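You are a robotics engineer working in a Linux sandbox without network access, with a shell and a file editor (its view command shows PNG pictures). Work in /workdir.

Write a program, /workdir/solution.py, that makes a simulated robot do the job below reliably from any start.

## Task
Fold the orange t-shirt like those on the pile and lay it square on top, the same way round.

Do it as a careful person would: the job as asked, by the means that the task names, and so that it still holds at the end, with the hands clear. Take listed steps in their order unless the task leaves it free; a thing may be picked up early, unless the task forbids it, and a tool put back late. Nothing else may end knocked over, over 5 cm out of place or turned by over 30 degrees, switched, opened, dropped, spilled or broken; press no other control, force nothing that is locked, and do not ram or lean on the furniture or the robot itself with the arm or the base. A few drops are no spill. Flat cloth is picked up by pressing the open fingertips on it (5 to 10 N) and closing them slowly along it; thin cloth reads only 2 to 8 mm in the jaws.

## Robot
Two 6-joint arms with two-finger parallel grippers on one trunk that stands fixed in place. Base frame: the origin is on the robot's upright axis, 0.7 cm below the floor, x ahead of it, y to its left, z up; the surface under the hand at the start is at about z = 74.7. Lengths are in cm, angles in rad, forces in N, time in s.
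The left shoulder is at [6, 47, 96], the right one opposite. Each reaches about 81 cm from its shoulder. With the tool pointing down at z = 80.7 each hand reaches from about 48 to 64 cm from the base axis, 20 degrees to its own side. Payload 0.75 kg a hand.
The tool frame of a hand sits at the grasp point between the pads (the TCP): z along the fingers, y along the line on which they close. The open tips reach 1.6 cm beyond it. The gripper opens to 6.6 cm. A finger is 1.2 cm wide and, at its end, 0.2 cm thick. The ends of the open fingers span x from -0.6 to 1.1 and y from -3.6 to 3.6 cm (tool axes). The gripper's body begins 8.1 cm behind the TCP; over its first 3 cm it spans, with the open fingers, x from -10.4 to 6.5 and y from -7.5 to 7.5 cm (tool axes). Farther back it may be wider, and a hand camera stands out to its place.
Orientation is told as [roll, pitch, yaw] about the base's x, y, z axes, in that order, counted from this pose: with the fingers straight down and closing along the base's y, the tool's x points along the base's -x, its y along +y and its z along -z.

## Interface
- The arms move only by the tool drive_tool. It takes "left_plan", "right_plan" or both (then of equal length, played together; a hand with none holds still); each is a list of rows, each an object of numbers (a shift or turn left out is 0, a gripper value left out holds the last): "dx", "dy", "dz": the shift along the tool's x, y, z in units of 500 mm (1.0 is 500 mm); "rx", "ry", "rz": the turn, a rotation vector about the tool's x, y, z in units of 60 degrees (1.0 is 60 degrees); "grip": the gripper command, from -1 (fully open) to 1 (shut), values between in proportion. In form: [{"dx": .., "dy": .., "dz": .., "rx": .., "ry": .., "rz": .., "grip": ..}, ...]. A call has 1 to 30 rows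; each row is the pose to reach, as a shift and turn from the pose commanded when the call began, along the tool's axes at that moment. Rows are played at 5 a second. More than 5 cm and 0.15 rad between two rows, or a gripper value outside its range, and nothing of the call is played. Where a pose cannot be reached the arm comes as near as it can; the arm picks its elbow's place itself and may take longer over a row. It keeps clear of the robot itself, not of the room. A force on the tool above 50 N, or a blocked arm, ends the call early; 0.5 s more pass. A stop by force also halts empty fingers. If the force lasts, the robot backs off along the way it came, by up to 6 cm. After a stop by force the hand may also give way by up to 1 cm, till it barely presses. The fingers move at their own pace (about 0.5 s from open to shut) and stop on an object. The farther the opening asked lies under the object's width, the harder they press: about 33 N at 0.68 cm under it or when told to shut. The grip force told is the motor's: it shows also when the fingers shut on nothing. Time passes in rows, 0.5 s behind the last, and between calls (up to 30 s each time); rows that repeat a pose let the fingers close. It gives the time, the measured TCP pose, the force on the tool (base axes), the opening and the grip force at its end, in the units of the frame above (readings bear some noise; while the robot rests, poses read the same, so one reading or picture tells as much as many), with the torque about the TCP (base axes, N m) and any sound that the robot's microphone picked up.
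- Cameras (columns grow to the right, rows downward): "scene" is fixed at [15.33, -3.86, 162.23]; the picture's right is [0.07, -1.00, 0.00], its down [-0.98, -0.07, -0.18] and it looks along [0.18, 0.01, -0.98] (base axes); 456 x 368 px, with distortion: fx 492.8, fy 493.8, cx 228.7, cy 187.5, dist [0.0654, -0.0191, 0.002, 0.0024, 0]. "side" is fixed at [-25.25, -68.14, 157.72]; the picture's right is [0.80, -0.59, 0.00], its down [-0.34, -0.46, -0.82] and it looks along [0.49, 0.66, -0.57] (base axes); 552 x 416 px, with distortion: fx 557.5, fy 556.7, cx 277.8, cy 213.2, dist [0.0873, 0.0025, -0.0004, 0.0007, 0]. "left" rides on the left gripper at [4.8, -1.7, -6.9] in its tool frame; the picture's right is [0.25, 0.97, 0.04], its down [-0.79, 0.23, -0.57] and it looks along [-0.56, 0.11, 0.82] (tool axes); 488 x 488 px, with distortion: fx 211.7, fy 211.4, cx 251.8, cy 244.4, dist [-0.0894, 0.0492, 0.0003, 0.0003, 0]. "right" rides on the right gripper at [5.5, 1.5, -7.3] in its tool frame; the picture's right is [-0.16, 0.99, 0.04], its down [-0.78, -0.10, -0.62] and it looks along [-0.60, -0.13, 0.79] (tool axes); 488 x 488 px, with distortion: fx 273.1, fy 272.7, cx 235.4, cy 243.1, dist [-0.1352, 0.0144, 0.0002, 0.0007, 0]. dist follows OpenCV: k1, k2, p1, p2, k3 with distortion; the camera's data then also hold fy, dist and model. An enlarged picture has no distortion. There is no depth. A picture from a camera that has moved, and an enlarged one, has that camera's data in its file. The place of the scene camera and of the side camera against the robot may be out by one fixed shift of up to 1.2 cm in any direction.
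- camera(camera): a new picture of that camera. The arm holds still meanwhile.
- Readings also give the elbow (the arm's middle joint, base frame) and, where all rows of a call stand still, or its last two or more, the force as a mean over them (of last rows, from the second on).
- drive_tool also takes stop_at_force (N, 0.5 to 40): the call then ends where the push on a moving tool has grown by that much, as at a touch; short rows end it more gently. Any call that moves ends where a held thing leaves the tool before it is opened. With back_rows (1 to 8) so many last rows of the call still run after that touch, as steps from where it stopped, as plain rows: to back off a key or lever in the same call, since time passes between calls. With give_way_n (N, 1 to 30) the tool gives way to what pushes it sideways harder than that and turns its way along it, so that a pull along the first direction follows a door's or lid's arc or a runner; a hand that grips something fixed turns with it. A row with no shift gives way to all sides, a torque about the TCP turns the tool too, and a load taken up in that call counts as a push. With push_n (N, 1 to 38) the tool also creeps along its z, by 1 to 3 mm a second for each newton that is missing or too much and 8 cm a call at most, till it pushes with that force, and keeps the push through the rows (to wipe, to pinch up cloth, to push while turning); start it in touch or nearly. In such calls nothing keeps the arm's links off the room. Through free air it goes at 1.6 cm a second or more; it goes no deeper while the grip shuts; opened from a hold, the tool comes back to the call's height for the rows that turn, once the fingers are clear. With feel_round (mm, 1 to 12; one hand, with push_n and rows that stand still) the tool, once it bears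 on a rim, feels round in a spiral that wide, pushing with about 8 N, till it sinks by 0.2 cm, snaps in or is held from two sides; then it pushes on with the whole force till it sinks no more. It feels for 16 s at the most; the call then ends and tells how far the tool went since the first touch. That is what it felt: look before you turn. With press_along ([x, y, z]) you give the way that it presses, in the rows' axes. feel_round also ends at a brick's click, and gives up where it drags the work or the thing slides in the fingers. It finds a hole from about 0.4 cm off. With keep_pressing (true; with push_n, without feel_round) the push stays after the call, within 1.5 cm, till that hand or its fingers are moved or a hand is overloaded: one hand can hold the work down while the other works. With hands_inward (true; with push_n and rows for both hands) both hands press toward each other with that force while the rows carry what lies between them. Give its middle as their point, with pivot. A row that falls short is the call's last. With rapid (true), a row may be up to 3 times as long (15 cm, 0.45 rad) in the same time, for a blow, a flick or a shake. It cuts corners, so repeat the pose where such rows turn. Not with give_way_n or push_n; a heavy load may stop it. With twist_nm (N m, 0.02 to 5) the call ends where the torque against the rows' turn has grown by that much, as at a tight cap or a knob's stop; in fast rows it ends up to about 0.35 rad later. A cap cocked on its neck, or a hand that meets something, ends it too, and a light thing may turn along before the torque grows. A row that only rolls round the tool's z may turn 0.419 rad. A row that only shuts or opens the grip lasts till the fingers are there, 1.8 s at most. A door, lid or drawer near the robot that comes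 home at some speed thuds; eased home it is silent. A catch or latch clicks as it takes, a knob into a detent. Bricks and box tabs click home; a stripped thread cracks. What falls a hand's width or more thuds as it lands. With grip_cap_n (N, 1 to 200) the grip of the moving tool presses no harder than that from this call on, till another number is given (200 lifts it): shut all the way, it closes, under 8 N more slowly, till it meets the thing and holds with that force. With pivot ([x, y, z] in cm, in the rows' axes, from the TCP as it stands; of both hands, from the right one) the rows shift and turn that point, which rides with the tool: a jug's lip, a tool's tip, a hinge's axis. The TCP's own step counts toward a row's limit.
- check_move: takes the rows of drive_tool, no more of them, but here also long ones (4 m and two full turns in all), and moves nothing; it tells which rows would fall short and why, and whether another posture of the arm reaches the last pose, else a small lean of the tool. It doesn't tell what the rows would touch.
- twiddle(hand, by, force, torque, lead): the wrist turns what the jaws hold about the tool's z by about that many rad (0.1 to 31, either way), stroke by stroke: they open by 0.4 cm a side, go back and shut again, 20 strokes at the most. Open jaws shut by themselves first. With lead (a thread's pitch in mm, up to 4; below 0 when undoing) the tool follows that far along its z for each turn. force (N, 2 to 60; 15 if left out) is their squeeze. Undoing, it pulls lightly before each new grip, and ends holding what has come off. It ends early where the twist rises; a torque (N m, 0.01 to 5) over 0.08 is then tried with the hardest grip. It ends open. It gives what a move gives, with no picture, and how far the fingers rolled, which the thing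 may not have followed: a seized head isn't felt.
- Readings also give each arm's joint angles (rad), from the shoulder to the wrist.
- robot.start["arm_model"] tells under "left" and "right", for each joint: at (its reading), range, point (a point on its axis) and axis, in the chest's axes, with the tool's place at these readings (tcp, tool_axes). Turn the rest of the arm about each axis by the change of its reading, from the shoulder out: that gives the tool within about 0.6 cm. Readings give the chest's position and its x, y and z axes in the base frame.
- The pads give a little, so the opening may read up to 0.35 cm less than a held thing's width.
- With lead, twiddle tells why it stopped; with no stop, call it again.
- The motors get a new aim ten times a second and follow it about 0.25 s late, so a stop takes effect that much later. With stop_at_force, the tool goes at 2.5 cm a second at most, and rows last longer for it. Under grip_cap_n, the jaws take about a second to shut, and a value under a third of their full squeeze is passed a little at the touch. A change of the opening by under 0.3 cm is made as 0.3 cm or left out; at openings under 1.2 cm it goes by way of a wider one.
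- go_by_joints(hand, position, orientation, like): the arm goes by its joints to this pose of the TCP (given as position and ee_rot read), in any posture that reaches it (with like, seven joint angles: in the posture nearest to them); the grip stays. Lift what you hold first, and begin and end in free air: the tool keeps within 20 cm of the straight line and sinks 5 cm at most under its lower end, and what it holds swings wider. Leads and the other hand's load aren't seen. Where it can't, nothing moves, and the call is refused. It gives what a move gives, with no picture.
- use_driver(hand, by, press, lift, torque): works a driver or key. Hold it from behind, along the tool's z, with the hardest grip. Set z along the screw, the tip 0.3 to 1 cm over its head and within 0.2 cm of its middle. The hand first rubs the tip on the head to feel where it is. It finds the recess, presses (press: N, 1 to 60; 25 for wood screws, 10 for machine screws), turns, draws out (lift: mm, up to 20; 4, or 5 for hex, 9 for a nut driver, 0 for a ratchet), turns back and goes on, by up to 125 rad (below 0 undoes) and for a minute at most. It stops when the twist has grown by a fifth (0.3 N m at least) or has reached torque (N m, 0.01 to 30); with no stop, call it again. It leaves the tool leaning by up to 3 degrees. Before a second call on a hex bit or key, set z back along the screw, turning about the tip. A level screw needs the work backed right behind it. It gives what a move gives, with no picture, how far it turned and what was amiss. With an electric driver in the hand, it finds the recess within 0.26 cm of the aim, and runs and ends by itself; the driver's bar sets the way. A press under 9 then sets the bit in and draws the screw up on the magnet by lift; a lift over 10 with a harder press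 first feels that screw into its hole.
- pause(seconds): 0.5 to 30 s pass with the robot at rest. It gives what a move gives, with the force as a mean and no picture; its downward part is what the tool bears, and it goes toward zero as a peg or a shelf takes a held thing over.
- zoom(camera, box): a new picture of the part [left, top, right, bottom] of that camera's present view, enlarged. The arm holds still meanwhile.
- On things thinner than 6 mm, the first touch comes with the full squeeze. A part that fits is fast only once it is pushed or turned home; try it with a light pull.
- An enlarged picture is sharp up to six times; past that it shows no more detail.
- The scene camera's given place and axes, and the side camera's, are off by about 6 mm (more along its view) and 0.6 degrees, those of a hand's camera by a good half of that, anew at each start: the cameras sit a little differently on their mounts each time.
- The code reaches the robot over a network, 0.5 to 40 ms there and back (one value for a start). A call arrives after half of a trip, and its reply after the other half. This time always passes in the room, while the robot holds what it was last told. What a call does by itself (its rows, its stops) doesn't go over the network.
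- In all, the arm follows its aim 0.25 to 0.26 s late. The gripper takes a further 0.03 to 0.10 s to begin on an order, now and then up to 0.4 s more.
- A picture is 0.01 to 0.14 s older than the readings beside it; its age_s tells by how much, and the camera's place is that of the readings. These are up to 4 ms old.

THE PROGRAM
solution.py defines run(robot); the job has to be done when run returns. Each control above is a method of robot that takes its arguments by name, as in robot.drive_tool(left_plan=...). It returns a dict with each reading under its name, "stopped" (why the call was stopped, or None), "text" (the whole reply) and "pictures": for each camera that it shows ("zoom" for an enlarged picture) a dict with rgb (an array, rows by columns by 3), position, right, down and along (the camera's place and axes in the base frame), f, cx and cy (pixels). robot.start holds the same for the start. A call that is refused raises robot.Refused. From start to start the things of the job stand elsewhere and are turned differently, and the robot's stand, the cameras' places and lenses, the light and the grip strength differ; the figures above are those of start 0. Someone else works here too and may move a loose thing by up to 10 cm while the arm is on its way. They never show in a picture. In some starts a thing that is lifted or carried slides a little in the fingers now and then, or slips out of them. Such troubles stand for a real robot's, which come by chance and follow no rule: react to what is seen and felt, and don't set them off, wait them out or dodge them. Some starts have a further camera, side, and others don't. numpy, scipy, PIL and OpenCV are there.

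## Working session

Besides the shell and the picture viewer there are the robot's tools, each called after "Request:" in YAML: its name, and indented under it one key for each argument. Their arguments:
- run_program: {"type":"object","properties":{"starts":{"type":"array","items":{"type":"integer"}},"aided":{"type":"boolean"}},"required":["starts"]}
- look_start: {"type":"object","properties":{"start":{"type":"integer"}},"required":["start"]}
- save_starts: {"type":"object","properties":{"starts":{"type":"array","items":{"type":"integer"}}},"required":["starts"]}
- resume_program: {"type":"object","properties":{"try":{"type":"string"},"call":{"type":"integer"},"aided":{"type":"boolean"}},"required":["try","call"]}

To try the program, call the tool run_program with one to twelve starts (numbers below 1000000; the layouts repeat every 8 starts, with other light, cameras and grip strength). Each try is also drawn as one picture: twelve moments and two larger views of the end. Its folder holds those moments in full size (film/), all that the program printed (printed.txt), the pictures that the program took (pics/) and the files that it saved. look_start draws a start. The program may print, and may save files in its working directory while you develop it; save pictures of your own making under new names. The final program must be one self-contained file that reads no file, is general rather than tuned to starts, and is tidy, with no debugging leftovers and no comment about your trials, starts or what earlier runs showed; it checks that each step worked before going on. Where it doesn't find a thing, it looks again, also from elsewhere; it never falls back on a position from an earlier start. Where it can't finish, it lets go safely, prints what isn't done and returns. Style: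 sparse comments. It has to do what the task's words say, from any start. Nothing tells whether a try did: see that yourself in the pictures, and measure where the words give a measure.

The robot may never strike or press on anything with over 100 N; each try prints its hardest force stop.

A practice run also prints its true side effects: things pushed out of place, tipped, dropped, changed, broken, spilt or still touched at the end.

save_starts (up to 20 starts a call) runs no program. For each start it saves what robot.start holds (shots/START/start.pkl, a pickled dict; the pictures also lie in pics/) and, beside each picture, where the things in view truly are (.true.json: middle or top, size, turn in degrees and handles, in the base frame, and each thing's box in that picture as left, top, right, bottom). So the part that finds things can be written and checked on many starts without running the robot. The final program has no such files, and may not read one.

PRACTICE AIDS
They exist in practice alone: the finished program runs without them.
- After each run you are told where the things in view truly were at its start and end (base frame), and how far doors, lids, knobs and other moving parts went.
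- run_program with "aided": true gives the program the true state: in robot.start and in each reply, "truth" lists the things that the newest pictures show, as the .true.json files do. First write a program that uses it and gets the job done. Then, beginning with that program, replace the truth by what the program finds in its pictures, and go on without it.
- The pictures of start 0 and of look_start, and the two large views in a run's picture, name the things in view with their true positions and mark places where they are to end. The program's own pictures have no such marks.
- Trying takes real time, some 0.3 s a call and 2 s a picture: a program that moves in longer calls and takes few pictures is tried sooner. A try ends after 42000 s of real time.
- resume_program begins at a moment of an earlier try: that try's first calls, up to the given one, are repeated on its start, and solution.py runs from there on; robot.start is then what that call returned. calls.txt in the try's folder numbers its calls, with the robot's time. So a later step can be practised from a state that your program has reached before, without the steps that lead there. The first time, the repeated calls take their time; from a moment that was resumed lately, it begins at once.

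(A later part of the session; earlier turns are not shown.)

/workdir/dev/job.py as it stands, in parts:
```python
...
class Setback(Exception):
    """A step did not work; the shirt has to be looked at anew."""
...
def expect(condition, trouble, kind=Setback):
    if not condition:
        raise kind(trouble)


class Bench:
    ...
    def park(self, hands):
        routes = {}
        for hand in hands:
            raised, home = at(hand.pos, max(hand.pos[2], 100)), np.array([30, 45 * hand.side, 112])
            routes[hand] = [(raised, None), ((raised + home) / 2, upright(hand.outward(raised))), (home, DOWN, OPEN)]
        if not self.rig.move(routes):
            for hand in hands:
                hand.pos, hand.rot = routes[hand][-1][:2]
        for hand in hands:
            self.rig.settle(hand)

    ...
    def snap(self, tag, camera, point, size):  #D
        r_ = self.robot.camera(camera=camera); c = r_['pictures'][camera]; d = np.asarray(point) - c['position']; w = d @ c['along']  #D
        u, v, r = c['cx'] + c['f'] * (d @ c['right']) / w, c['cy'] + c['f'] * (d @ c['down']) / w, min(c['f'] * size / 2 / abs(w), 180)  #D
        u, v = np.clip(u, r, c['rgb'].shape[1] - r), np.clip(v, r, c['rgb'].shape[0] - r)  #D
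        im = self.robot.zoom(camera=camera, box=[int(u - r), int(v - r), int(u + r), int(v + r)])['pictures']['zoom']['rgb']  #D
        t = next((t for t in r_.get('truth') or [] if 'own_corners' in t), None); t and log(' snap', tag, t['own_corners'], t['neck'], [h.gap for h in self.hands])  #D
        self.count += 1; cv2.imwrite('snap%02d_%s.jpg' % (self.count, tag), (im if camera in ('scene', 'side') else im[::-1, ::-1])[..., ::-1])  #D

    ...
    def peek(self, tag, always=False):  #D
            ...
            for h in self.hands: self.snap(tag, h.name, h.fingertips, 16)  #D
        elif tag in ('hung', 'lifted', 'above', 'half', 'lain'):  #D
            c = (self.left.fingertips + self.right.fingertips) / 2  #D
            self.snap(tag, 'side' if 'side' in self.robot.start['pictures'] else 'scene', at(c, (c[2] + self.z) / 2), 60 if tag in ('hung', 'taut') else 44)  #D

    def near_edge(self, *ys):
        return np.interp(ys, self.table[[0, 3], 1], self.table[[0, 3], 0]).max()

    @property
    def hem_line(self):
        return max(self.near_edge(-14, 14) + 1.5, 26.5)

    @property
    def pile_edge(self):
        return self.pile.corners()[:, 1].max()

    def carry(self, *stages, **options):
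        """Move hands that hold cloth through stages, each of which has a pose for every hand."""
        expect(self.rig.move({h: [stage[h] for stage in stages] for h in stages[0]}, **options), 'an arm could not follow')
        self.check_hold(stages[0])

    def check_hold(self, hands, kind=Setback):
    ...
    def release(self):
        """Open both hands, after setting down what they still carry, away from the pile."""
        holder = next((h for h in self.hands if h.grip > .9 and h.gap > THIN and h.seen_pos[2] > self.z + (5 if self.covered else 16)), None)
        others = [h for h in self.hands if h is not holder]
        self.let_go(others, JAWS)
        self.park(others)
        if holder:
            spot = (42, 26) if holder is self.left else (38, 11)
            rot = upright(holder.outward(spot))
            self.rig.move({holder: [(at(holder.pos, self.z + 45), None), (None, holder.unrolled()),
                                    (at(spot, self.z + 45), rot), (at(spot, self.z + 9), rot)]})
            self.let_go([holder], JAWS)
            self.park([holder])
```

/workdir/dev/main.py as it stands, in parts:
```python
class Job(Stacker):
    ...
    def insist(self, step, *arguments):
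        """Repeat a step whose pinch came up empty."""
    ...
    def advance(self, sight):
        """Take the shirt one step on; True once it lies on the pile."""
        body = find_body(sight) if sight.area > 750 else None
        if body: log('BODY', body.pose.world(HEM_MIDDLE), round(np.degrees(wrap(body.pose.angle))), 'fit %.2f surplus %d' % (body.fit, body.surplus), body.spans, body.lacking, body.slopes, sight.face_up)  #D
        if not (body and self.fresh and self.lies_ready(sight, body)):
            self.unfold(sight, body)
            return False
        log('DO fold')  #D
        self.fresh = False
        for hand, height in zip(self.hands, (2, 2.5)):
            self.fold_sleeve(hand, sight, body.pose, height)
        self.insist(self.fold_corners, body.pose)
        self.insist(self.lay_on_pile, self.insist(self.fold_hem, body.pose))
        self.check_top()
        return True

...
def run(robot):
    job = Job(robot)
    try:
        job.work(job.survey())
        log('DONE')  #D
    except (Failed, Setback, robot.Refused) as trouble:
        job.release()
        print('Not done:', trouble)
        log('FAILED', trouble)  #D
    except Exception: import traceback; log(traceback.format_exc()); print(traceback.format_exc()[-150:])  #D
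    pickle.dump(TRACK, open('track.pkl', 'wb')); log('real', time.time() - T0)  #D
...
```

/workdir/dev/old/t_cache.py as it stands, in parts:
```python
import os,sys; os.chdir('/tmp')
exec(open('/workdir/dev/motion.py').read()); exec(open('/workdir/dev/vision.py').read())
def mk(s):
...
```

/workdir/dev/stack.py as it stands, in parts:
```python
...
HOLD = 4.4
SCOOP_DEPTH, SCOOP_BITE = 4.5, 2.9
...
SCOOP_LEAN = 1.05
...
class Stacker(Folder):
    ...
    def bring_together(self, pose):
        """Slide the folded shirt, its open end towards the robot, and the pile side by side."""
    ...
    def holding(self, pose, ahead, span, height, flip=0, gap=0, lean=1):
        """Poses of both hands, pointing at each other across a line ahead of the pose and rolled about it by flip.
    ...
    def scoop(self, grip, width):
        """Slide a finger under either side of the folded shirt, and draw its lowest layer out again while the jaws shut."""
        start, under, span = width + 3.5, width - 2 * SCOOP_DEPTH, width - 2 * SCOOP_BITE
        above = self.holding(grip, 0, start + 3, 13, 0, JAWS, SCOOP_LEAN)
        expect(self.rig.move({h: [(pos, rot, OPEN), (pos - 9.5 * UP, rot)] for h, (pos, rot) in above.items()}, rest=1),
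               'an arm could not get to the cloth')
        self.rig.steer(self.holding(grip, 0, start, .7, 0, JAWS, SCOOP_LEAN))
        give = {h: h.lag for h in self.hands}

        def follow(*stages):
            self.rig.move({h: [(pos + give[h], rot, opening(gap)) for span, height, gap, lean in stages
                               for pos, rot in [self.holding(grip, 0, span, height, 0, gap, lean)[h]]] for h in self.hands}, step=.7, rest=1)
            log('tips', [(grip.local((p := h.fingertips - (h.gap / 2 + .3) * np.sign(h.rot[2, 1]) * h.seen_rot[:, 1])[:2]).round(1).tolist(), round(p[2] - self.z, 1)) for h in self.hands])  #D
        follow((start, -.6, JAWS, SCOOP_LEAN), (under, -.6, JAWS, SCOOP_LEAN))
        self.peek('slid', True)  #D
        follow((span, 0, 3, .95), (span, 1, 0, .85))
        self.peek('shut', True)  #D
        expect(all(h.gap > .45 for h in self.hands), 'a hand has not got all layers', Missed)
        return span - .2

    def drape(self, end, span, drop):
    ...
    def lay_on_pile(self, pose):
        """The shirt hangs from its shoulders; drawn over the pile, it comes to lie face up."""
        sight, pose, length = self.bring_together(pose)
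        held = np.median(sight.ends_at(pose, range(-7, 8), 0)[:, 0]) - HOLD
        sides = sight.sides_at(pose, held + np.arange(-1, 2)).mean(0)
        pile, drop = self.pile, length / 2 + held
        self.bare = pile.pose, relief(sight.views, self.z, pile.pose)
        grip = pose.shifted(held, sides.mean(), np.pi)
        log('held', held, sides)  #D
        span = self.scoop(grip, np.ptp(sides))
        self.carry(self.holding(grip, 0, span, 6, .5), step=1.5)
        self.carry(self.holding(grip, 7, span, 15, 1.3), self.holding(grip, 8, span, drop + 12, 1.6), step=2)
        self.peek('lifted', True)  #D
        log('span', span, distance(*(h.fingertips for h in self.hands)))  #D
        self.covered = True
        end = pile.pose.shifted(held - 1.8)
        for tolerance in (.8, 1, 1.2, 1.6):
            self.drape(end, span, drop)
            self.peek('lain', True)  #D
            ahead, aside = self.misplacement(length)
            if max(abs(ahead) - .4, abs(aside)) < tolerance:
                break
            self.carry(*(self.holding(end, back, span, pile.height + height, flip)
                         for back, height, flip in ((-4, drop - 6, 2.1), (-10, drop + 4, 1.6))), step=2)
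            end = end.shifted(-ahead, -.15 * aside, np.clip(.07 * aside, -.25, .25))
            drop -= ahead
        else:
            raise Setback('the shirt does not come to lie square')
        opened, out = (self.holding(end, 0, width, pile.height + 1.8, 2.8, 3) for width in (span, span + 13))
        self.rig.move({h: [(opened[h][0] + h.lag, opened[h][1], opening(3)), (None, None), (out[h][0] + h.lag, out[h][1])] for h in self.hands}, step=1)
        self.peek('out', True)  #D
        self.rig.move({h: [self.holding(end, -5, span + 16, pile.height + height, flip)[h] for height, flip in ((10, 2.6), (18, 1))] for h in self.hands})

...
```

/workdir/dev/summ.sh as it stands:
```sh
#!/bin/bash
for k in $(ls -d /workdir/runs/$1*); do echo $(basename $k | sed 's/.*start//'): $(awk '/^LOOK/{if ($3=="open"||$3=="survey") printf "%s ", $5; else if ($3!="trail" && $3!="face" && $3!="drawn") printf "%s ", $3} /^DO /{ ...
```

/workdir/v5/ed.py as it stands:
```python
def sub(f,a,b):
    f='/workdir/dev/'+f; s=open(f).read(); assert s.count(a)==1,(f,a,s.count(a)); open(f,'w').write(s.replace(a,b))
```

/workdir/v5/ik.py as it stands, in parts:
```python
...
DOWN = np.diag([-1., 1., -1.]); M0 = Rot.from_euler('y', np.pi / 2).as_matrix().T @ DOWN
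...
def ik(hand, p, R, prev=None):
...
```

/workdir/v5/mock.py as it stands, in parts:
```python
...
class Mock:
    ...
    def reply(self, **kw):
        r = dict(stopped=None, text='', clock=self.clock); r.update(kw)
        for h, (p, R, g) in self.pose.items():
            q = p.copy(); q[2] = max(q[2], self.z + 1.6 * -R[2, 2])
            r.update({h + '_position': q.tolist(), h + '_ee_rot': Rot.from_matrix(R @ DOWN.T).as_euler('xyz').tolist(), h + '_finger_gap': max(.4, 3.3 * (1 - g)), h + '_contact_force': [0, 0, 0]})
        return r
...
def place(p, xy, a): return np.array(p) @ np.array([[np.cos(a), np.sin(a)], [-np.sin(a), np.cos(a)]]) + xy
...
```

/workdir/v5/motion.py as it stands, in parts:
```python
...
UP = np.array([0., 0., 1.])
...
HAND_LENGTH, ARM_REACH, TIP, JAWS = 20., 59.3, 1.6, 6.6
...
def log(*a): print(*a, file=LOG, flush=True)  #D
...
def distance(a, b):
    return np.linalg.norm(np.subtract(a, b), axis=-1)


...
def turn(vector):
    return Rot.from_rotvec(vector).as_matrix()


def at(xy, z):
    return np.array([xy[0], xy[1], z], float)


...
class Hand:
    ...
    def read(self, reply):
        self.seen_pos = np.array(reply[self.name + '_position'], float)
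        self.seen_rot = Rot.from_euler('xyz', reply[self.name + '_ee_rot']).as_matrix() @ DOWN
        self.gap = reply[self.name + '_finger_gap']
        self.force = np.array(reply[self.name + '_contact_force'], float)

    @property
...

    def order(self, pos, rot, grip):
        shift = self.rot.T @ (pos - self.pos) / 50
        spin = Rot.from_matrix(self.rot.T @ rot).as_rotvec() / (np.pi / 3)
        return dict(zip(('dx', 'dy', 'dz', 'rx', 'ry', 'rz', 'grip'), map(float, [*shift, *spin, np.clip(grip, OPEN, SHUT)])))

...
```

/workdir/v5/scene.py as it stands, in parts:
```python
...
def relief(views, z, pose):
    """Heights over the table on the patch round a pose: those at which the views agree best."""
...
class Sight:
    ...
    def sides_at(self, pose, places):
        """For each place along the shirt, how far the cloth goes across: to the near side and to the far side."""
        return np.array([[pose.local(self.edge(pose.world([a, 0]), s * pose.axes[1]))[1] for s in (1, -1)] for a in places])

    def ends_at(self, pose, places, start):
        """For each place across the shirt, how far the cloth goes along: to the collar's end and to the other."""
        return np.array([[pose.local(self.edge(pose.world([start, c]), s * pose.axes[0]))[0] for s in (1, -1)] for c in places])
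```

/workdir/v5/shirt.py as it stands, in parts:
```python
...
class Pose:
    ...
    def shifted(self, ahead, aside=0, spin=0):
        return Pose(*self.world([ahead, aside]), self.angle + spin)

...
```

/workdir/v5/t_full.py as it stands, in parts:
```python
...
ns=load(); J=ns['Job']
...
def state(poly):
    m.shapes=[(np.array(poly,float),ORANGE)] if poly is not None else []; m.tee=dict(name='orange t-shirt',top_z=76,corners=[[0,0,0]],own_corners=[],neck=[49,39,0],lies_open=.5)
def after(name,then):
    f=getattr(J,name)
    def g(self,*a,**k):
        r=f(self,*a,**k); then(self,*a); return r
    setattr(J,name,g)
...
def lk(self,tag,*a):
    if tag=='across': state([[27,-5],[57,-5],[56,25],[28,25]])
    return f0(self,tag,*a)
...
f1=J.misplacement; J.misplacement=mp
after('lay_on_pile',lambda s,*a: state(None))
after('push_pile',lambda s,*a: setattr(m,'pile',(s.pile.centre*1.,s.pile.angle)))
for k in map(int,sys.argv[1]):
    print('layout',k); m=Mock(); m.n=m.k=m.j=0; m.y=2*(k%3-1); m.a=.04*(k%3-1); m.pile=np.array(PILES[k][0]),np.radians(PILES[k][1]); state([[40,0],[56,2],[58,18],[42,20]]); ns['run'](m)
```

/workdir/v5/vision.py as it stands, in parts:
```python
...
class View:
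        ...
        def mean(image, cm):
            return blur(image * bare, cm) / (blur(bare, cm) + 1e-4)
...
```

```bash
cd /workdir/dev; cat > /tmp/e.py <<'EOF'
from ed import sub
sub('motion.py','''        self.force = np.array(reply[self.name + '_contact_force'], float)
''','''        self.roll = self.side * reply[self.name + '_joint angles'][-1]
        self.force = np.array(reply[self.name + '_contact_force'], float)  #D
''')
sub('motion.py','''    def order(self, pos, rot, grip):''','''    @property
    def unrolled(self):
        """The present orientation, with the wrist's last joint turned back from near its end."""
        return self.rot @ turn((self.roll - np.clip(self.roll, -.8, .8)) * UP)

    def order(self, pos, rot, grip):''')
sub('job.py','[(at(holder.pos, self.z + 45), None), (None, holder.unrolled()),\n                                    (at(spot','[(at(holder.pos, self.z + 45), holder.unrolled), (at(spot')
sub('job.py','[(raised, None), ((raised','[(raised, hand.unrolled), ((raised')
sub('mock.py',"h + '_contact_force': [0, 0, 0]}","h + '_contact_force': [0, 0, 0], h + '_joint angles': list(self.q[h] * (-1 if h == 'left' else 1))}")
sub('t_full.py',"after('lay_on_pile',lambda s,*a: state(None))","""after('lay_on_pile',lambda s,*a: (state(None),setattr(m,'load',2 if m.again else 9),setattr(m,'again',1)))
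ns['relief']=lambda *a: np.zeros((192,192))+m.load
def rel(s):
    if m.load==9 and s.count>m.c0+0 and 'clear' in m.tag: m.load=0; state(place(F,[73,m.y],m.a))
after('release',rel)""")
sub('t_full.py',"    if tag=='across'","    m.tag=tag\n    if tag=='across'")
sub('t_full.py',"m.n=m.k=m.j=0;","m.n=m.k=m.j=m.load=m.c0=0; m.again=k!=2;")
EOF
PYTHONPATH=. python3 /tmp/e.py; python3 - <<'EOF'
import sys; sys.path.insert(0,'/workdir/dev')
from ik import *
print(ik('right',np.array([34,-21,118.]),DOWN).round(2), ik('left',np.array([34,21,118.]),DOWN).round(2))
EOF
./build.sh motion vision scene shirt job unfold fold stack main; time python3 t_full.py 2; grep -v "^  " /tmp/mock/log.txt | cut -c1-150 | tail -70
```

```text
[ 0.75  0.19  0.91 -0.    2.04  0.75] [-0.75  0.19  0.91  0.    2.04 -0.75]
1603 ../solution.py
layout 2
Not done: the shirt is not folded
 snap slid [] [49, 39, 0] [6.6, 6.6]
 snap slid [] [49, 39, 0] [6.6, 6.6]
 snap slid [] [49, 39, 0] [6.6, 6.6]
tips [([-0.0, 6.6], np.float64(0.8)), ([0.0, -6.6], np.float64(0.8))]
 snap shut [] [49, 39, 0] [0.4, 0.4]
 snap shut [] [49, 39, 0] [0.4, 0.4]
 snap shut [] [49, 39, 0] [0.4, 0.4]
MISSED
LOOK 271 packet area 399 [] [49, 39, 0] 0.5 real 466
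 slabs []
packet [40.72 22.13] 3.691925194782515 size 21.8 19.1 fill 0.96 [[10.7, 10.7, 10.7, 10.6, 10.6, 10.6, 10.5, 10.4], [-10.2, -11.7, -11.3, -10.7, -10.9,
tow [40.53 22.12] 4 to [52. 22.] -90 spot [-2.01  6.7 ] 17
LOOK 272 packet area 401 [] [49, 39, 0] 0.5 real 469
 slabs []
packet [51.75 22.78] -71.62954069361797 size 22.3 19.1 fill 0.94 [[9.7, 11.6, 12.2, 11.4, 10.7, 10.9, 11.1, 10.9], [-10.0, -10.2, -10.3, -10.6, -10.8,
tow [51.9  22.31] -72 to [40 22] -180 spot [6.86 1.39] 20
LOOK 273 packet area 402 [] [49, 39, 0] 0.5 real 472
 slabs []
packet [40.69 22.38] -158.6829006043737 size 22.5 19.2 fill 0.93 [[9.7, 11.3, 12.5, 11.7, 10.8, 10.6, 10.9, 11.0], [-9.7, -10.0, -10.3, -10.6, -10.9, 
tow [40.2  22.18] -159 to [40 22] -180 spot [-0.75  6.96] 6
LOOK 274 packet area 399 [] [49, 39, 0] 0.5 real 475
 slabs []
packet [40.72 22.14] -175.69770084191944 size 22.2 19.0 fill 0.94 [[10.0, 11.9, 11.4, 10.8, 10.8, 11.4, 11.8, 10.1], [-10.6, -10.6, -10.6, -10.6, -10.
held 6.300000000000001 [ 9.37 -9.3 ]
tips [([-0.0, 4.8], np.float64(-0.5)), ([0.0, -4.8], np.float64(-0.5))]
 snap slid [] [49, 39, 0] [6.6, 6.6]
 snap slid [] [49, 39, 0] [6.6, 6.6]
 snap slid [] [49, 39, 0] [6.6, 6.6]
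tips [([-0.0, 6.6], np.float64(0.8)), ([0.0, -6.6], np.float64(0.8))]
 snap shut [] [49, 39, 0] [0.4, 0.4]
 snap shut [] [49, 39, 0] [0.4, 0.4]
 snap shut [] [49, 39, 0] [0.4, 0.4]
MISSED
LOOK 281 packet area 399 [] [49, 39, 0] 0.5 real 480
 slabs []
packet [40.72 22.14] 3.686809500183141 size 21.8 19.0 fill 0.96 [[10.7, 10.7, 10.7, 10.6, 10.6, 10.6, 10.5, 10.4], [-10.2, -11.7, -11.3, -10.7, -10.9,
tow [40.52 22.12] 4 to [52. 22.] -90 spot [-2.01  6.7 ] 17
LOOK 282 packet area 401 [] [49, 39, 0] 0.5 real 483
 slabs []
packet [51.75 22.78] -71.62954069361797 size 22.3 19.1 fill 0.94 [[9.7, 11.6, 12.2, 11.4, 10.7, 10.9, 11.1, 10.9], [-10.0, -10.2, -10.3, -10.6, -10.8,
tow [51.9  22.31] -72 to [40 22] -180 spot [6.86 1.39] 20
LOOK 283 packet area 402 [] [49, 39, 0] 0.5 real 485
 slabs []
packet [40.69 22.38] -158.6829006043737 size 22.5 19.2 fill 0.93 [[9.7, 11.3, 12.5, 11.7, 10.8, 10.6, 10.9, 11.0], [-9.7, -10.0, -10.3, -10.6, -10.9, 
tow [40.2  22.18] -159 to [40 22] -180 spot [-0.75  6.96] 6
LOOK 284 packet area 399 [] [49, 39, 0] 0.5 real 488
 slabs []
packet [40.72 22.14] -175.69770084191944 size 22.2 19.0 fill 0.94 [[10.0, 11.9, 11.4, 10.8, 10.8, 11.4, 11.8, 10.1], [-10.6, -10.6, -10.6, -10.6, -10.
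held 6.300000000000001 [ 9.37 -9.3 ]
tips [([-0.0, 4.8], np.float64(-0.5)), ([0.0, -4.8], np.float64(-0.5))]
 snap slid [] [49, 39, 0] [6.6, 6.6]
 snap slid [] [49, 39, 0] [6.6, 6.6]
 snap slid [] [49, 39, 0] [6.6, 6.6]
tips [([-0.0, 6.6], np.float64(0.8)), ([0.0, -6.6], np.float64(0.8))]
 snap shut [] [49, 39, 0] [0.4, 0.4]
 snap shut [] [49, 39, 0] [0.4, 0.4]
 snap shut [] [49, 39, 0] [0.4, 0.4]
SETBACK a hand has not got all layers
LOOK 291 open area 399 [] [49, 39, 0] 0.5 real 493
 slabs []
pile [ 39.94 -43.49] 0 [21.52 19.2   5.62]
LOOK 292 room area 399 [] [49, 39, 0] 0.5 real 496
 slabs []
SIDES [] up False
DO loosen
pinch left [47.84 29.25] -131 [  0.   0. -41.]
LOOK 293 open area 333 [] [49, 39, 0] 0.5 real 499
 slabs []
FAILED the shirt is not folded
real 499.87152671813965
real	8m20.522s
user	10m32.076s
sys	0m5.702s
```

```bash
cd /workdir/dev; cat > /tmp/e.py <<'EOF'
from ed import sub
sub('stack.py','''        expect(all(h.gap > .45 for h in self.hands), 'a hand has not got all layers', Missed)
        return span - .2
''','''        if all(h.gap > .45 for h in self.hands):
            return True
        log('MISSED')  #D
        follow((span, 0, 3, .95), (span + 2, 0, JAWS, SCOOP_LEAN), (start + 3, 0, JAWS, SCOOP_LEAN))
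        return False

    def pick_up(self, pose):
        """Lift the folded shirt by its shoulders; gives its length, how much of it hangs down, and the hands' span."""
        for _ in range(3):
            sight, pose, length = self.bring_together(pose)
            self.bare = self.pile.pose, relief(sight.views, self.z, self.pile.pose)
            held = np.median(sight.ends_at(pose, range(-7, 8), 0)[:, 0]) - HOLD
            sides = sight.sides_at(pose, held + np.arange(-1, 2)).mean(0)
            grip, drop, span = pose.shifted(held, sides.mean(), np.pi), length / 2 + held, np.ptp(sides) - 2 * SCOOP_BITE - .2
            log('held', held, sides)  #D
            if self.scoop(grip, np.ptp(sides)):
                self.carry(self.holding(grip, 0, span, 6, .5), step=1.5)
                self.carry(self.holding(grip, 7, span, 15, 1.3), self.holding(grip, 8, span, drop + 12, 1.6), step=2)
                log('span', span, distance(*(h.fingertips for h in self.hands)))  #D
                return length, drop, span
        raise Setback('the hands do not get all layers of the folded shirt')
''')
s=open('stack.py').read()
a,b=s.index("        sight, pose, length = self.bring_together(pose)\n        held = np.median"),s.index("        self.covered = True")
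s=s[:a]+"        length, drop, span = self.pick_up(pose)\n"+s[b:]
open('stack.py','w').write(s)
sub('stack.py','''        self.covered = True
        end = pile.pose.shifted(held - 1.8)''','''        self.covered, pile = True, self.pile
        end = pile.pose.shifted(drop - length / 2 - 1.8)''')
sub('stack.py','''while the jaws shut."""''','''while the jaws shut.

        If a hand has not got all layers, they draw back and False is given."""''')
sub('stack.py','''            self.peek('lain', True)  #D
''','''            if tolerance == .8: self.peek('lain', True)  #D
''')
sub('stack.py','''        self.peek('out', True)  #D
''','')
sub('main.py','self.insist(self.lay_on_pile, self.insist(self.fold_hem, body.pose))','self.lay_on_pile(self.insist(self.fold_hem, body.pose))')
sub('main.py',"""        log('DONE')  #D
""","""        log('DONE'); job.park(job.hands); job.snap('end', 'scene', at(job.pile.centre, job.z + 7), 34)  #D
""")
sub('mock.py','max(.4, 3.3','max(.6, 3.3')
EOF
PYTHONPATH=. python3 /tmp/e.py; ./build.sh motion vision scene shirt job unfold fold stack main; time timeout 300 python3 t_full.py 2; grep -v "^ " /tmp/mock/log.txt | cut -c1-110 | tail -70
```

```text
1612 ../solution.py
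layout 2
BODY [26.43  0.25] 2 fit 1.00 surplus 0 [25.9  25.94] [0.05 0.04] [3.6 3.7] False
SIDES [(np.float32(1.0), 3, [58.0, 27.0], [26.0, 17.0], False), (np.float32(-1.0), 1, [60.0, -24.0], [27.0, -1
pinch left [28.84 13.92] -43 [   0.    0. -133.]
pinch right [ 29.93 -13.23] 50 [  0.   0. 140.]
DO open_out
LOOK 37 face area 1548 [] [49, 39, 0] 0.5 real 113
LOOK 38 open area 1646 [] [49, 39, 0] 0.5 real 117
BODY [26.43  0.25] 2 fit 1.00 surplus 0 [25.9  25.94] [0.05 0.04] [3.6 3.7] False
DO fold
sleeve 1 [[-13.   20.5]] 9.324499318458274 [[60.08 -0.3 ]]
pinch left [59.21 22.04] -88 [0. 0. 2.]
over [[0.0, -0.0, 11.8]]
over [[-0.0, -0.0, 5.4]]
over [[-0.0, -0.0, 2.0]]
sleeve -1 [[-15.5 -20.5]] 9.324499318458274 [[57.44  3.3 ]]
pinch right [ 58.3  -19.03] 92 [-0. -2.  2.]
over [[0.0, -0.0, 12.3]]
over [[-0.0, -0.0, 5.9]]
over [[0.0, -0.0, 2.5]]
LOOK 39 half area 1082 [] [49, 39, 0] 0.5 real 121
half [[9.5, 9.6, 9.5, 9.6, 9.5, 9.5, 9.6], [9.5, 9.6, 9.4, 9.5, 9.4, 9.5, 9.5]] 9.324499318458274
corner 1 [[-42.08  13.86]] [[-43.9    2.39]]
pinch left [30.41 14.28] -88 [0. 0. 2.]
over [[-0.0, -0.0, 7.1]]
over [[0.0, -0.0, 3.7]]
over [[0.0, -0.0, 1.9]]
corner -1 [[-41.98 -13.97]] [[-43.9   -2.28]]
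pinch right [ 31.59 -13.53] 92 [0. 0. 2.]
over [[-0.0, -0.0, 7.2]]
over [[0.0, -0.0, 3.8]]
over [[0.0, 0.0, 1.9]]
LOOK 40 strip area 857 [] [49, 39, 0] 0.5 real 124
strip [72.85  2.1 ] 2.259530706955462 widths [19.2 19.1 19.1 19.1 19.1 19.2 19.1 19.1 19.1 19.1 19.1 19.1 19.1
pinch left [29.71  7.15] 2 [-6. 12. 84.]
pinch right [30.34 -6.33] 2 [  6.  12. -79.]
LOOK 41 drawn area 787 [] [49, 39, 0] 0.5 real 124
drawn 12.199999999999978 true 0.0 seen -4.350000000000004
over [[-0.0, 0.0, 20.5], [-0.0, -0.0, 20.4]]
over [[-0.0, 0.0, 9.4], [-0.0, -0.0, 9.4]]
over [[-0.0, 0.0, 3.4], [-0.0, -0.0, 3.4]]
pile [ 39.88 -43.46] 0 [21.59 19.22  5.66]
LOOK 42 packet area 401 [] [49, 39, 0] 0.5 real 128
packet [48.01  1.64] 2.2851091799523835 size 22.3 19.1 fill 0.94 [[10.1, 11.9, 11.4, 10.9, 10.9, 11.4, 11.9, 1
tow [48.54  1.66] 2 to [52. 22.] -90 spot [-6.6   2.34] 18
pile [ 39.98 -15.47] 0 [21.48 19.29  5.63]
LOOK 43 packet area 400 [] [49, 39, 0] 0.5 real 131
packet [51.75 22.78] -71.76254875320195 size 22.2 19.1 fill 0.94 [[9.6, 11.5, 12.1, 11.3, 10.6, 10.9, 11.3, 10
tow [51.89 22.34] -72 to [40 22] -180 spot [6.86 1.42] 20
LOOK 44 packet area 401 [] [49, 39, 0] 0.5 real 134
packet [40.68 22.37] -158.57547101778673 size 22.5 19.3 fill 0.93 [[9.7, 11.3, 12.5, 11.7, 10.8, 10.6, 10.9, 1
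tow [40.19 22.18] -159 to [40 22] -180 spot [-0.82  6.95] 6
LOOK 45 packet area 399 [] [49, 39, 0] 0.5 real 136
packet [40.72 22.14] -175.69770084191944 size 22.2 19.0 fill 0.94 [[10.0, 11.9, 11.4, 10.8, 10.8, 11.4, 11.8, 
held 6.300000000000001 [ 9.37 -9.3 ]
tips [([-0.0, 4.8], np.float64(-0.5)), ([0.0, -4.8], np.float64(-0.5))]
tips [([-0.0, 6.6], np.float64(0.8)), ([0.0, -6.6], np.float64(0.8))]
span 12.666666666666671 12.557248917265788
LOOK 55 lain area 399 [] [49, 39, 0] 0.5 real 140
overhang [[0.2, 0.2, 0.2, 0.2], [-0.1, -0.1, -0.1, -0.1], [-0.3, -0.3, -0.3, -0.2], [1.2, 1.1, 1.1, 1.1]] lime
follow 0.9788306451612904 21.395611453213792 19.18382933541499 5.8364017428262756
LOOK 56 top area 0 [] [49, 39, 0] 0.5 real 143
overhang [[-0.2, -0.2, -0.2, -0.2], [-0.7, -0.7, -0.7, -0.7], [-0.3, -0.3, -0.3, -0.3], [0.2, 0.1, 0.1, 0.2]] 
CHECK 0.16225691351302274 [-3.98  0.3 ] 2.0 2.0
push [ 39.98 -15.47] 0 to [ 41.77 -33.19] 41 fingers [0.12 9.64] -90 14 right 14
follow 0.9753086419753086 21.38435199652469 19.140564472475454 5.834943362596179
pile [ 41.71 -33.14] 41 [21.48 19.29  5.63]
LOOK 57 pushed area 0 [] [49, 39, 0] 0.5 real 147
home [ 41.77 -33.19] 41.016513786143776
DONE
real 147.54363536834717
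real	2m28.121s
user	2m30.116s
sys	0m2.851s
```

Request:
run_program:
  starts: [96,97,98,99,100,101,102,103,104,105,106,107]
  aided: true

```text
start 96: the program ran to its end; ended at 594 s after 592 calls; force stops 0; side effects: none; picture: runs/048_start96/film.png
truly, at the start (base frame, cm): orange t-shirt middle [36.0, -4.8, 77.7], its own corners (two of the hem, then the upper outer ends) [[29.8, -14.2, 75.1], [33.1, -11.2, 75.5], [38.4, -14.7, 74.8], [31.3, 5.5, 74.8]], the middle of its top edge [42.5, -12.8, 74.9], 20% lying open; folded orange t-shirt middle [49.4, -36.4, 79.6]; folded orange t-shirt middle [49.6, -36.9, 77.6]; folded orange t-shirt middle [49.8, -36.1, 75.7]
truly, at the end (base frame, cm): orange t-shirt middle [48.6, -36.2, 81.3], its own corners (two of the hem, then the upper outer ends) [[58.2, -27.9, 82.8], [60.8, -36.5, 81.9], [51.5, -35.4, 79.9], [39.4, -35.8, 81.1]], the middle of its top edge [57.5, -29.6, 82.0], 28% lying open; folded orange t-shirt middle [48.6, -36.5, 79.0]; folded orange t-shirt middle [49.0, -36.7, 77.2]; folded orange t-shirt middle [49.4, -35.9, 75.5]

start 97: the program ran to its end; ended at 735 s after 748 calls; force stops 3, the hardest at 55 N; side effects: tee pile was pushed out of place; picture: runs/048_start97/film.png
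truly, at the start (base frame, cm): orange t-shirt middle [43.9, 1.9, 77.3], its own corners (two of the hem, then the upper outer ends) [[42.5, -13.1, 75.9], [45.7, -8.1, 75.0], [44.4, -4.9, 74.8], [36.4, 12.9, 74.8]], the middle of its top edge [54.6, 3.9, 75.9], 23% lying open; folded orange t-shirt middle [48.4, -26.4, 79.7]; folded orange t-shirt middle [48.0, -26.9, 77.6]; folded orange t-shirt middle [48.8, -26.7, 75.7]
truly, at the end (base frame, cm): orange t-shirt middle [44.7, 27.7, 78.0], its own corners (two of the hem, then the upper outer ends) [[38.6, 25.8, 79.1], [39.6, 22.6, 74.9], [46.3, 24.2, 78.3], [45.9, 27.5, 80.9]], the middle of its top edge [41.7, 28.4, 75.0], 18% lying open; folded orange t-shirt middle [40.5, -16.2, 79.1]
Not done: out of time

start 98: the program ran to its end; ended at 501 s after 458 calls; force stops 0; side effects: tee pile was pushed out of place; picture: runs/048_start98/film.png
truly, at the start (base frame, cm): orange t-shirt middle [48.5, 8.8, 76.8], its own corners (two of the hem, then the upper outer ends) [[40.3, 12.6, 73.9], [44.9, 7.5, 73.8], [47.3, 2.6, 73.8], [38.9, 19.5, 73.8]], the middle of its top edge [59.2, 7.5, 75.0], 19% lying open; folded orange t-shirt middle [41.8, -33.2, 78.6]; folded orange t-shirt middle [42.2, -33.7, 76.6]; folded orange t-shirt middle [42.1, -32.8, 74.7]
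truly, at the end (base frame, cm): orange t-shirt middle [40.9, -0.2, 74.4], its own corners (two of the hem, then the upper outer ends) [[52.5, 4.7, 74.8], [31.6, 28.3, 74.9], [60.0, 11.4, 73.8], [32.1, -27.2, 74.9]], the middle of its top edge [51.5, -14.9, 73.9], 60% lying open; folded orange t-shirt middle [42.2, -42.9, 78.3]; folded orange t-shirt middle [42.5, -43.0, 76.4]; folded orange t-shirt middle [43.1, -42.0, 74.6]
Not done: out of time

start 99: the program ran to its end; ended at 566 s after 589 calls; force stops 3, the hardest at 65 N; side effects: tee pile was pushed out of place; picture: runs/048_start99/film.png
truly, at the start (base frame, cm): orange t-shirt middle [43.2, -4.4, 77.4], its own corners (two of the hem, then the upper outer ends) [[35.9, -6.6, 74.2], [41.8, -4.7, 75.2], [45.5, -12.7, 74.1], [37.5, 5.4, 74.1]], the middle of its top edge [54.5, -9.6, 74.7], 17% lying open; folded orange t-shirt middle [47.0, -44.6, 78.9]; folded orange t-shirt middle [46.4, -44.7, 76.9]; folded orange t-shirt middle [47.1, -45.1, 74.9]
truly, at the end (base frame, cm): orange t-shirt middle [43.1, 24.0, 75.2], its own corners (two of the hem, then the upper outer ends) [[30.5, 22.3, 74.3], [34.9, 16.6, 74.6], [41.5, 18.1, 74.9], [38.4, 24.7, 74.5]], the middle of its top edge [32.8, 19.6, 74.2], 27% lying open; folded orange t-shirt middle [40.4, -43.1, 78.4]; folded orange t-shirt middle [40.9, -43.2, 76.5]; folded orange t-shirt middle [41.8, -42.3, 74.8]
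Not done: out of time

start 100: the program ran to its end; ended at 710 s after 715 calls; force stops 1, the hardest at 62 N; side effects: tee pile was pushed out of place; picture: runs/048_start100/film.png
truly, at the start (base frame, cm): orange t-shirt middle [45.6, -8.2, 76.7], its own corners (two of the hem, then the upper outer ends) [[37.5, -8.3, 74.1], [39.8, -16.2, 74.3], [44.5, -17.0, 74.0], [40.2, 1.5, 74.0]], the middle of its top edge [56.4, -9.7, 75.2], 20% lying open; folded orange t-shirt middle [38.6, -38.0, 78.9]; folded orange t-shirt middle [39.0, -38.4, 76.8]; folded orange t-shirt middle [38.9, -37.6, 74.9]
truly, at the end (base frame, cm): orange t-shirt middle [38.5, 12.3, 77.4], its own corners (two of the hem, then the upper outer ends) [[37.3, 12.4, 74.1], [36.8, 7.4, 74.7], [44.6, 17.9, 75.5], [42.4, 13.7, 75.3]], the middle of its top edge [36.8, 17.7, 81.6], 15% lying open
Not done: out of time

start 101: the program ran to its end; ended at 514 s after 516 calls; force stops 0; side effects: tee pile was pushed out of place; picture: runs/048_start101/film.png
truly, at the start (base frame, cm): orange t-shirt middle [46.9, 9.9, 76.9], its own corners (two of the hem, then the upper outer ends) [[41.6, 13.6, 74.0], [47.7, 13.1, 75.9], [52.2, 4.0, 73.9], [41.3, 17.0, 73.9]], the middle of its top edge [58.8, 10.7, 74.0], 20% lying open; folded orange t-shirt middle [53.8, -19.7, 78.7]; folded orange t-shirt middle [53.7, -20.3, 76.7]; folded orange t-shirt middle [54.3, -19.7, 74.8]
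truly, at the end (base frame, cm): orange t-shirt middle [43.0, 23.7, 76.9], its own corners (two of the hem, then the upper outer ends) [[33.8, 25.5, 77.5], [42.9, 16.8, 75.6], [41.5, 27.3, 75.3], [45.4, 20.1, 77.8]], the middle of its top edge [37.2, 27.8, 77.1], 18% lying open; folded orange t-shirt middle [40.4, -19.7, 77.9]
Not done: out of time

start 102: the program ran to its end; ended at 593 s after 565 calls; force stops 0; side effects: tee pile was pushed out of place; picture: runs/048_start102/film.png
truly, at the start (base frame, cm): orange t-shirt middle [45.7, 2.9, 76.5], its own corners (two of the hem, then the upper outer ends) [[43.1, -0.5, 74.3], [47.3, -4.7, 78.2], [45.1, -8.5, 73.4], [38.2, 10.2, 73.4]], the middle of its top edge [55.0, 0.5, 74.3], 17% lying open; folded orange t-shirt middle [50.9, -34.5, 78.2]; folded orange t-shirt middle [51.0, -35.1, 76.2]; folded orange t-shirt middle [51.3, -34.3, 74.2]
truly, at the end (base frame, cm): orange t-shirt middle [39.9, -0.1, 73.8], its own corners (two of the hem, then the upper outer ends) [[63.7, -18.0, 74.3], [60.4, 14.0, 73.4], [27.8, 25.6, 74.7], [28.0, -24.5, 73.4]], the middle of its top edge [27.2, 0.2, 73.4], 83% lying open; folded orange t-shirt middle [41.3, -42.6, 77.6]; folded orange t-shirt middle [41.7, -42.2, 75.8]; folded orange t-shirt middle [42.4, -41.2, 74.1]
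Not done: out of time

start 103: the program ran to its end; ended at 516 s after 477 calls; force stops 0; side effects: none; picture: runs/048_start103/film.png
truly, at the start (base frame, cm): orange t-shirt middle [39.3, 1.6, 76.5], its own corners (two of the hem, then the upper outer ends) [[33.2, 1.2, 73.3], [40.7, -3.4, 73.6], [42.7, -4.0, 73.3], [35.6, 7.8, 73.3]], the middle of its top edge [49.4, 0.0, 73.3], 17% lying open; folded orange t-shirt middle [42.7, -45.1, 78.1]; folded orange t-shirt middle [43.0, -45.6, 76.1]; folded orange t-shirt middle [43.1, -44.8, 74.1]
truly, at the end (base frame, cm): orange t-shirt middle [37.3, -0.9, 73.7], its own corners (two of the hem, then the upper outer ends) [[49.2, 4.2, 74.1], [27.6, 26.3, 73.8], [55.7, 11.5, 73.5], [27.1, -27.4, 76.1]], the middle of its top edge [48.6, -14.7, 73.3], 59% lying open; folded orange t-shirt middle [42.7, -45.1, 78.1]; folded orange t-shirt middle [43.0, -45.6, 76.1]; folded orange t-shirt middle [43.1, -44.8, 74.1]
Not done: out of time

start 104: the program ran to its end; ended at 525 s after 481 calls; force stops 0; side effects: tee pile was pushed out of place; picture: runs/048_start104/film.png
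truly, at the start (base frame, cm): orange t-shirt middle [36.0, -4.8, 77.7], its own corners (two of the hem, then the upper outer ends) [[29.8, -14.2, 75.1], [33.1, -11.2, 75.5], [38.4, -14.7, 74.8], [31.3, 5.5, 74.8]], the middle of its top edge [42.5, -12.8, 74.9], 20% lying open; folded orange t-shirt middle [49.4, -36.4, 79.6]; folded orange t-shirt middle [49.6, -36.9, 77.6]; folded orange t-shirt middle [49.8, -36.1, 75.7]
truly, at the end (base frame, cm): orange t-shirt middle [39.3, -1.3, 75.2], its own corners (two of the hem, then the upper outer ends) [[45.8, 0.7, 74.9], [28.1, 26.4, 75.3], [61.0, 10.3, 74.8], [28.1, -27.7, 75.9]], the middle of its top edge [51.9, -15.6, 74.9], 68% lying open; folded orange t-shirt middle [49.3, -42.7, 79.3]; folded orange t-shirt middle [49.5, -42.7, 77.4]; folded orange t-shirt middle [50.1, -41.7, 75.6]
Not done: out of time

start 105: the program ran to its end; ended at 496 s after 476 calls; force stops 0; side effects: tee pile was pushed out of place; picture: runs/048_start105/film.png
truly, at the start (base frame, cm): orange t-shirt middle [43.9, 1.9, 77.3], its own corners (two of the hem, then the upper outer ends) [[42.5, -13.1, 75.9], [45.7, -8.1, 75.0], [44.4, -4.9, 74.8], [36.4, 12.9, 74.8]], the middle of its top edge [54.6, 3.9, 75.9], 23% lying open; folded orange t-shirt middle [48.4, -26.4, 79.7]; folded orange t-shirt middle [48.0, -26.9, 77.6]; folded orange t-shirt middle [48.8, -26.6, 75.7]
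truly, at the end (base frame, cm): orange t-shirt middle [51.8, 1.8, 75.1], its own corners (two of the hem, then the upper outer ends) [[28.8, -15.2, 75.9], [27.5, 15.0, 76.1], [59.2, 26.2, 75.5], [65.6, -22.5, 75.5]], the middle of its top edge [73.7, 4.1, 74.9], 96% lying open; folded orange t-shirt middle [48.2, -43.0, 79.3]; folded orange t-shirt middle [48.0, -42.7, 77.4]; folded orange t-shirt middle [48.4, -41.7, 75.6]
Not done: out of time

start 106: the program ran to its end; ended at 557 s after 585 calls; force stops 0; side effects: tee pile was pushed out of place; picture: runs/048_start106/film.png
truly, at the start (base frame, cm): orange t-shirt middle [48.5, 8.8, 76.8], its own corners (two of the hem, then the upper outer ends) [[40.3, 12.6, 73.9], [44.9, 7.5, 73.8], [47.3, 2.6, 73.8], [38.9, 19.5, 73.8]], the middle of its top edge [59.2, 7.5, 75.0], 19% lying open; folded orange t-shirt middle [41.8, -33.2, 78.6]; folded orange t-shirt middle [42.2, -33.7, 76.6]; folded orange t-shirt middle [42.1, -32.8, 74.7]
truly, at the end (base frame, cm): orange t-shirt middle [38.0, 11.5, 76.8], its own corners (two of the hem, then the upper outer ends) [[40.3, 13.4, 79.3], [46.7, 10.0, 76.8], [43.7, 3.3, 74.1], [35.1, 9.5, 79.4]], the middle of its top edge [40.7, 12.0, 78.6], 16% lying open
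Not done: out of time

start 107: the program ran to its end; ended at 543 s after 515 calls; force stops 0; side effects: tee pile was pushed out of place; picture: runs/048_start107/film.png
truly, at the start (base frame, cm): orange t-shirt middle [43.2, -4.3, 77.4], its own corners (two of the hem, then the upper outer ends) [[35.9, -6.6, 74.2], [41.8, -4.7, 75.2], [45.5, -12.7, 74.1], [37.5, 5.4, 74.1]], the middle of its top edge [54.5, -9.6, 74.7], 17% lying open; folded orange t-shirt middle [47.0, -44.6, 78.9]; folded orange t-shirt middle [46.4, -44.6, 76.9]; folded orange t-shirt middle [47.1, -45.1, 74.9]
truly, at the end (base frame, cm): orange t-shirt middle [40.1, 23.4, 76.6], its own corners (two of the hem, then the upper outer ends) [[37.9, 9.8, 74.2], [30.3, 22.2, 74.1], [39.1, 18.8, 79.5], [45.6, 20.4, 74.1]], the middle of its top edge [44.8, 18.6, 74.5], 22% lying open; folded orange t-shirt middle [40.4, -42.8, 78.4]; folded orange t-shirt middle [40.8, -42.9, 76.5]; folded orange t-shirt middle [41.7, -42.0, 74.8]
Not done: out of time
```

```bash
cd /workdir/dev; ./summ.sh 048; grep -h "^VAR" /workdir/runs/048*/log.txt | cut -c1-10 | tr '\n' ' '
```

```text
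100: 317 room L 438 L 1069 C 1345 H 1659 H 1598 H 1591 C 1281 C 1322 H 1700 fold half strip packet packet packet lain lain top [SETBACK the shirt sticks out from the pile] clear clear 236 [FAILED out of time] 107min
101: 312 room room L 651 L 1269 H across 1738 fold half strip packet packet packet lain [SETBACK the print does not show on top] clear 301 [FAILED out of time] 80min
102: 274 room L 467 L 1254 H across 1576 H 1600 fold half strip packet packet packet [SETBACK the shirt is not folded to size] 518 room L 403 L 1487 [FAILED out of time] 81min
103: 257 L [SETBACK a hand has no hold of the cloth] 247 L 472 L 1177 C 1230 H across 1622 fold half strip [SETBACK the sides are not folded to width] 948 L 529 L 1097 L 1034 [FAILED out of time] 78min
104: 301 room L 527 L 1272 L 1098 C 1211 H across 1611 fold [SETBACK a hand has no hold of the cloth] 1555 H 1652 fold [SETBACK a hand has no hold of the cloth] 1227 L 649 L 1225 [FAILED out of time] 71min
105: 353 room L 319 L 1089 C 1215 H 1513 H across 1549 H 1592 H 1620 L 866 L 1298 H 1736 [FAILED out of time] 75min
106: 328 room L 447 L 1053 C 1215 H 1550 H 1498 fold half [MISSED] half strip packet packet packet lain top [SETBACK the shirt sticks out from the pile] clear clear 251 [FAILED out of time] 84min
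107: 275 L 419 L 1333 L 1310 L 1257 H across 1653 fold half strip packet packet [SETBACK the shirt is not folded to size] 504 room L 420 [FAILED out of time] 75min
96: 302 room L 602 L 1116 L 1073 C 1253 H across 1725 fold half strip packet packet packet lain top pushed pushed [DONE] 92min
97: 372 room L 623 L 915 L 1027 C 1248 H 1678 fold half [SETBACK a sleeve is not folded in] 849 C 1207 H 1642 fold half strip packet packet packet [MISSED] packet [MISSED] packet lain lain [SETBACK the print does not show on top] clear 311 [FAILED out of time] 109min
98: 337 room L 536 L 1111 L 1043 C 983 C 1061 L 788 L [SETBACK a hand has no hold of the cloth] 303 L 514 L 1120 L 1066 [FAILED out of time] 74min
99: 277 L 450 L 1079 C 1247 H across 1657 fold half strip packet packet packet [MISSED] packet [MISSED] packet [MISSED] [SETBACK the hands do not get all layers of the folded shirt] 490 room L [SETBACK a hand has no hold of the cloth] 475 [FAILED out of time] 74min
VAR 809 /w VAR 213 /w VAR 204 /w VAR 952 /w VAR 520 /w VAR 467 /w VAR 833 /w VAR 869 /w VAR 656 /w VAR 846 /w VAR 463 /w VAR 903 /w 
```

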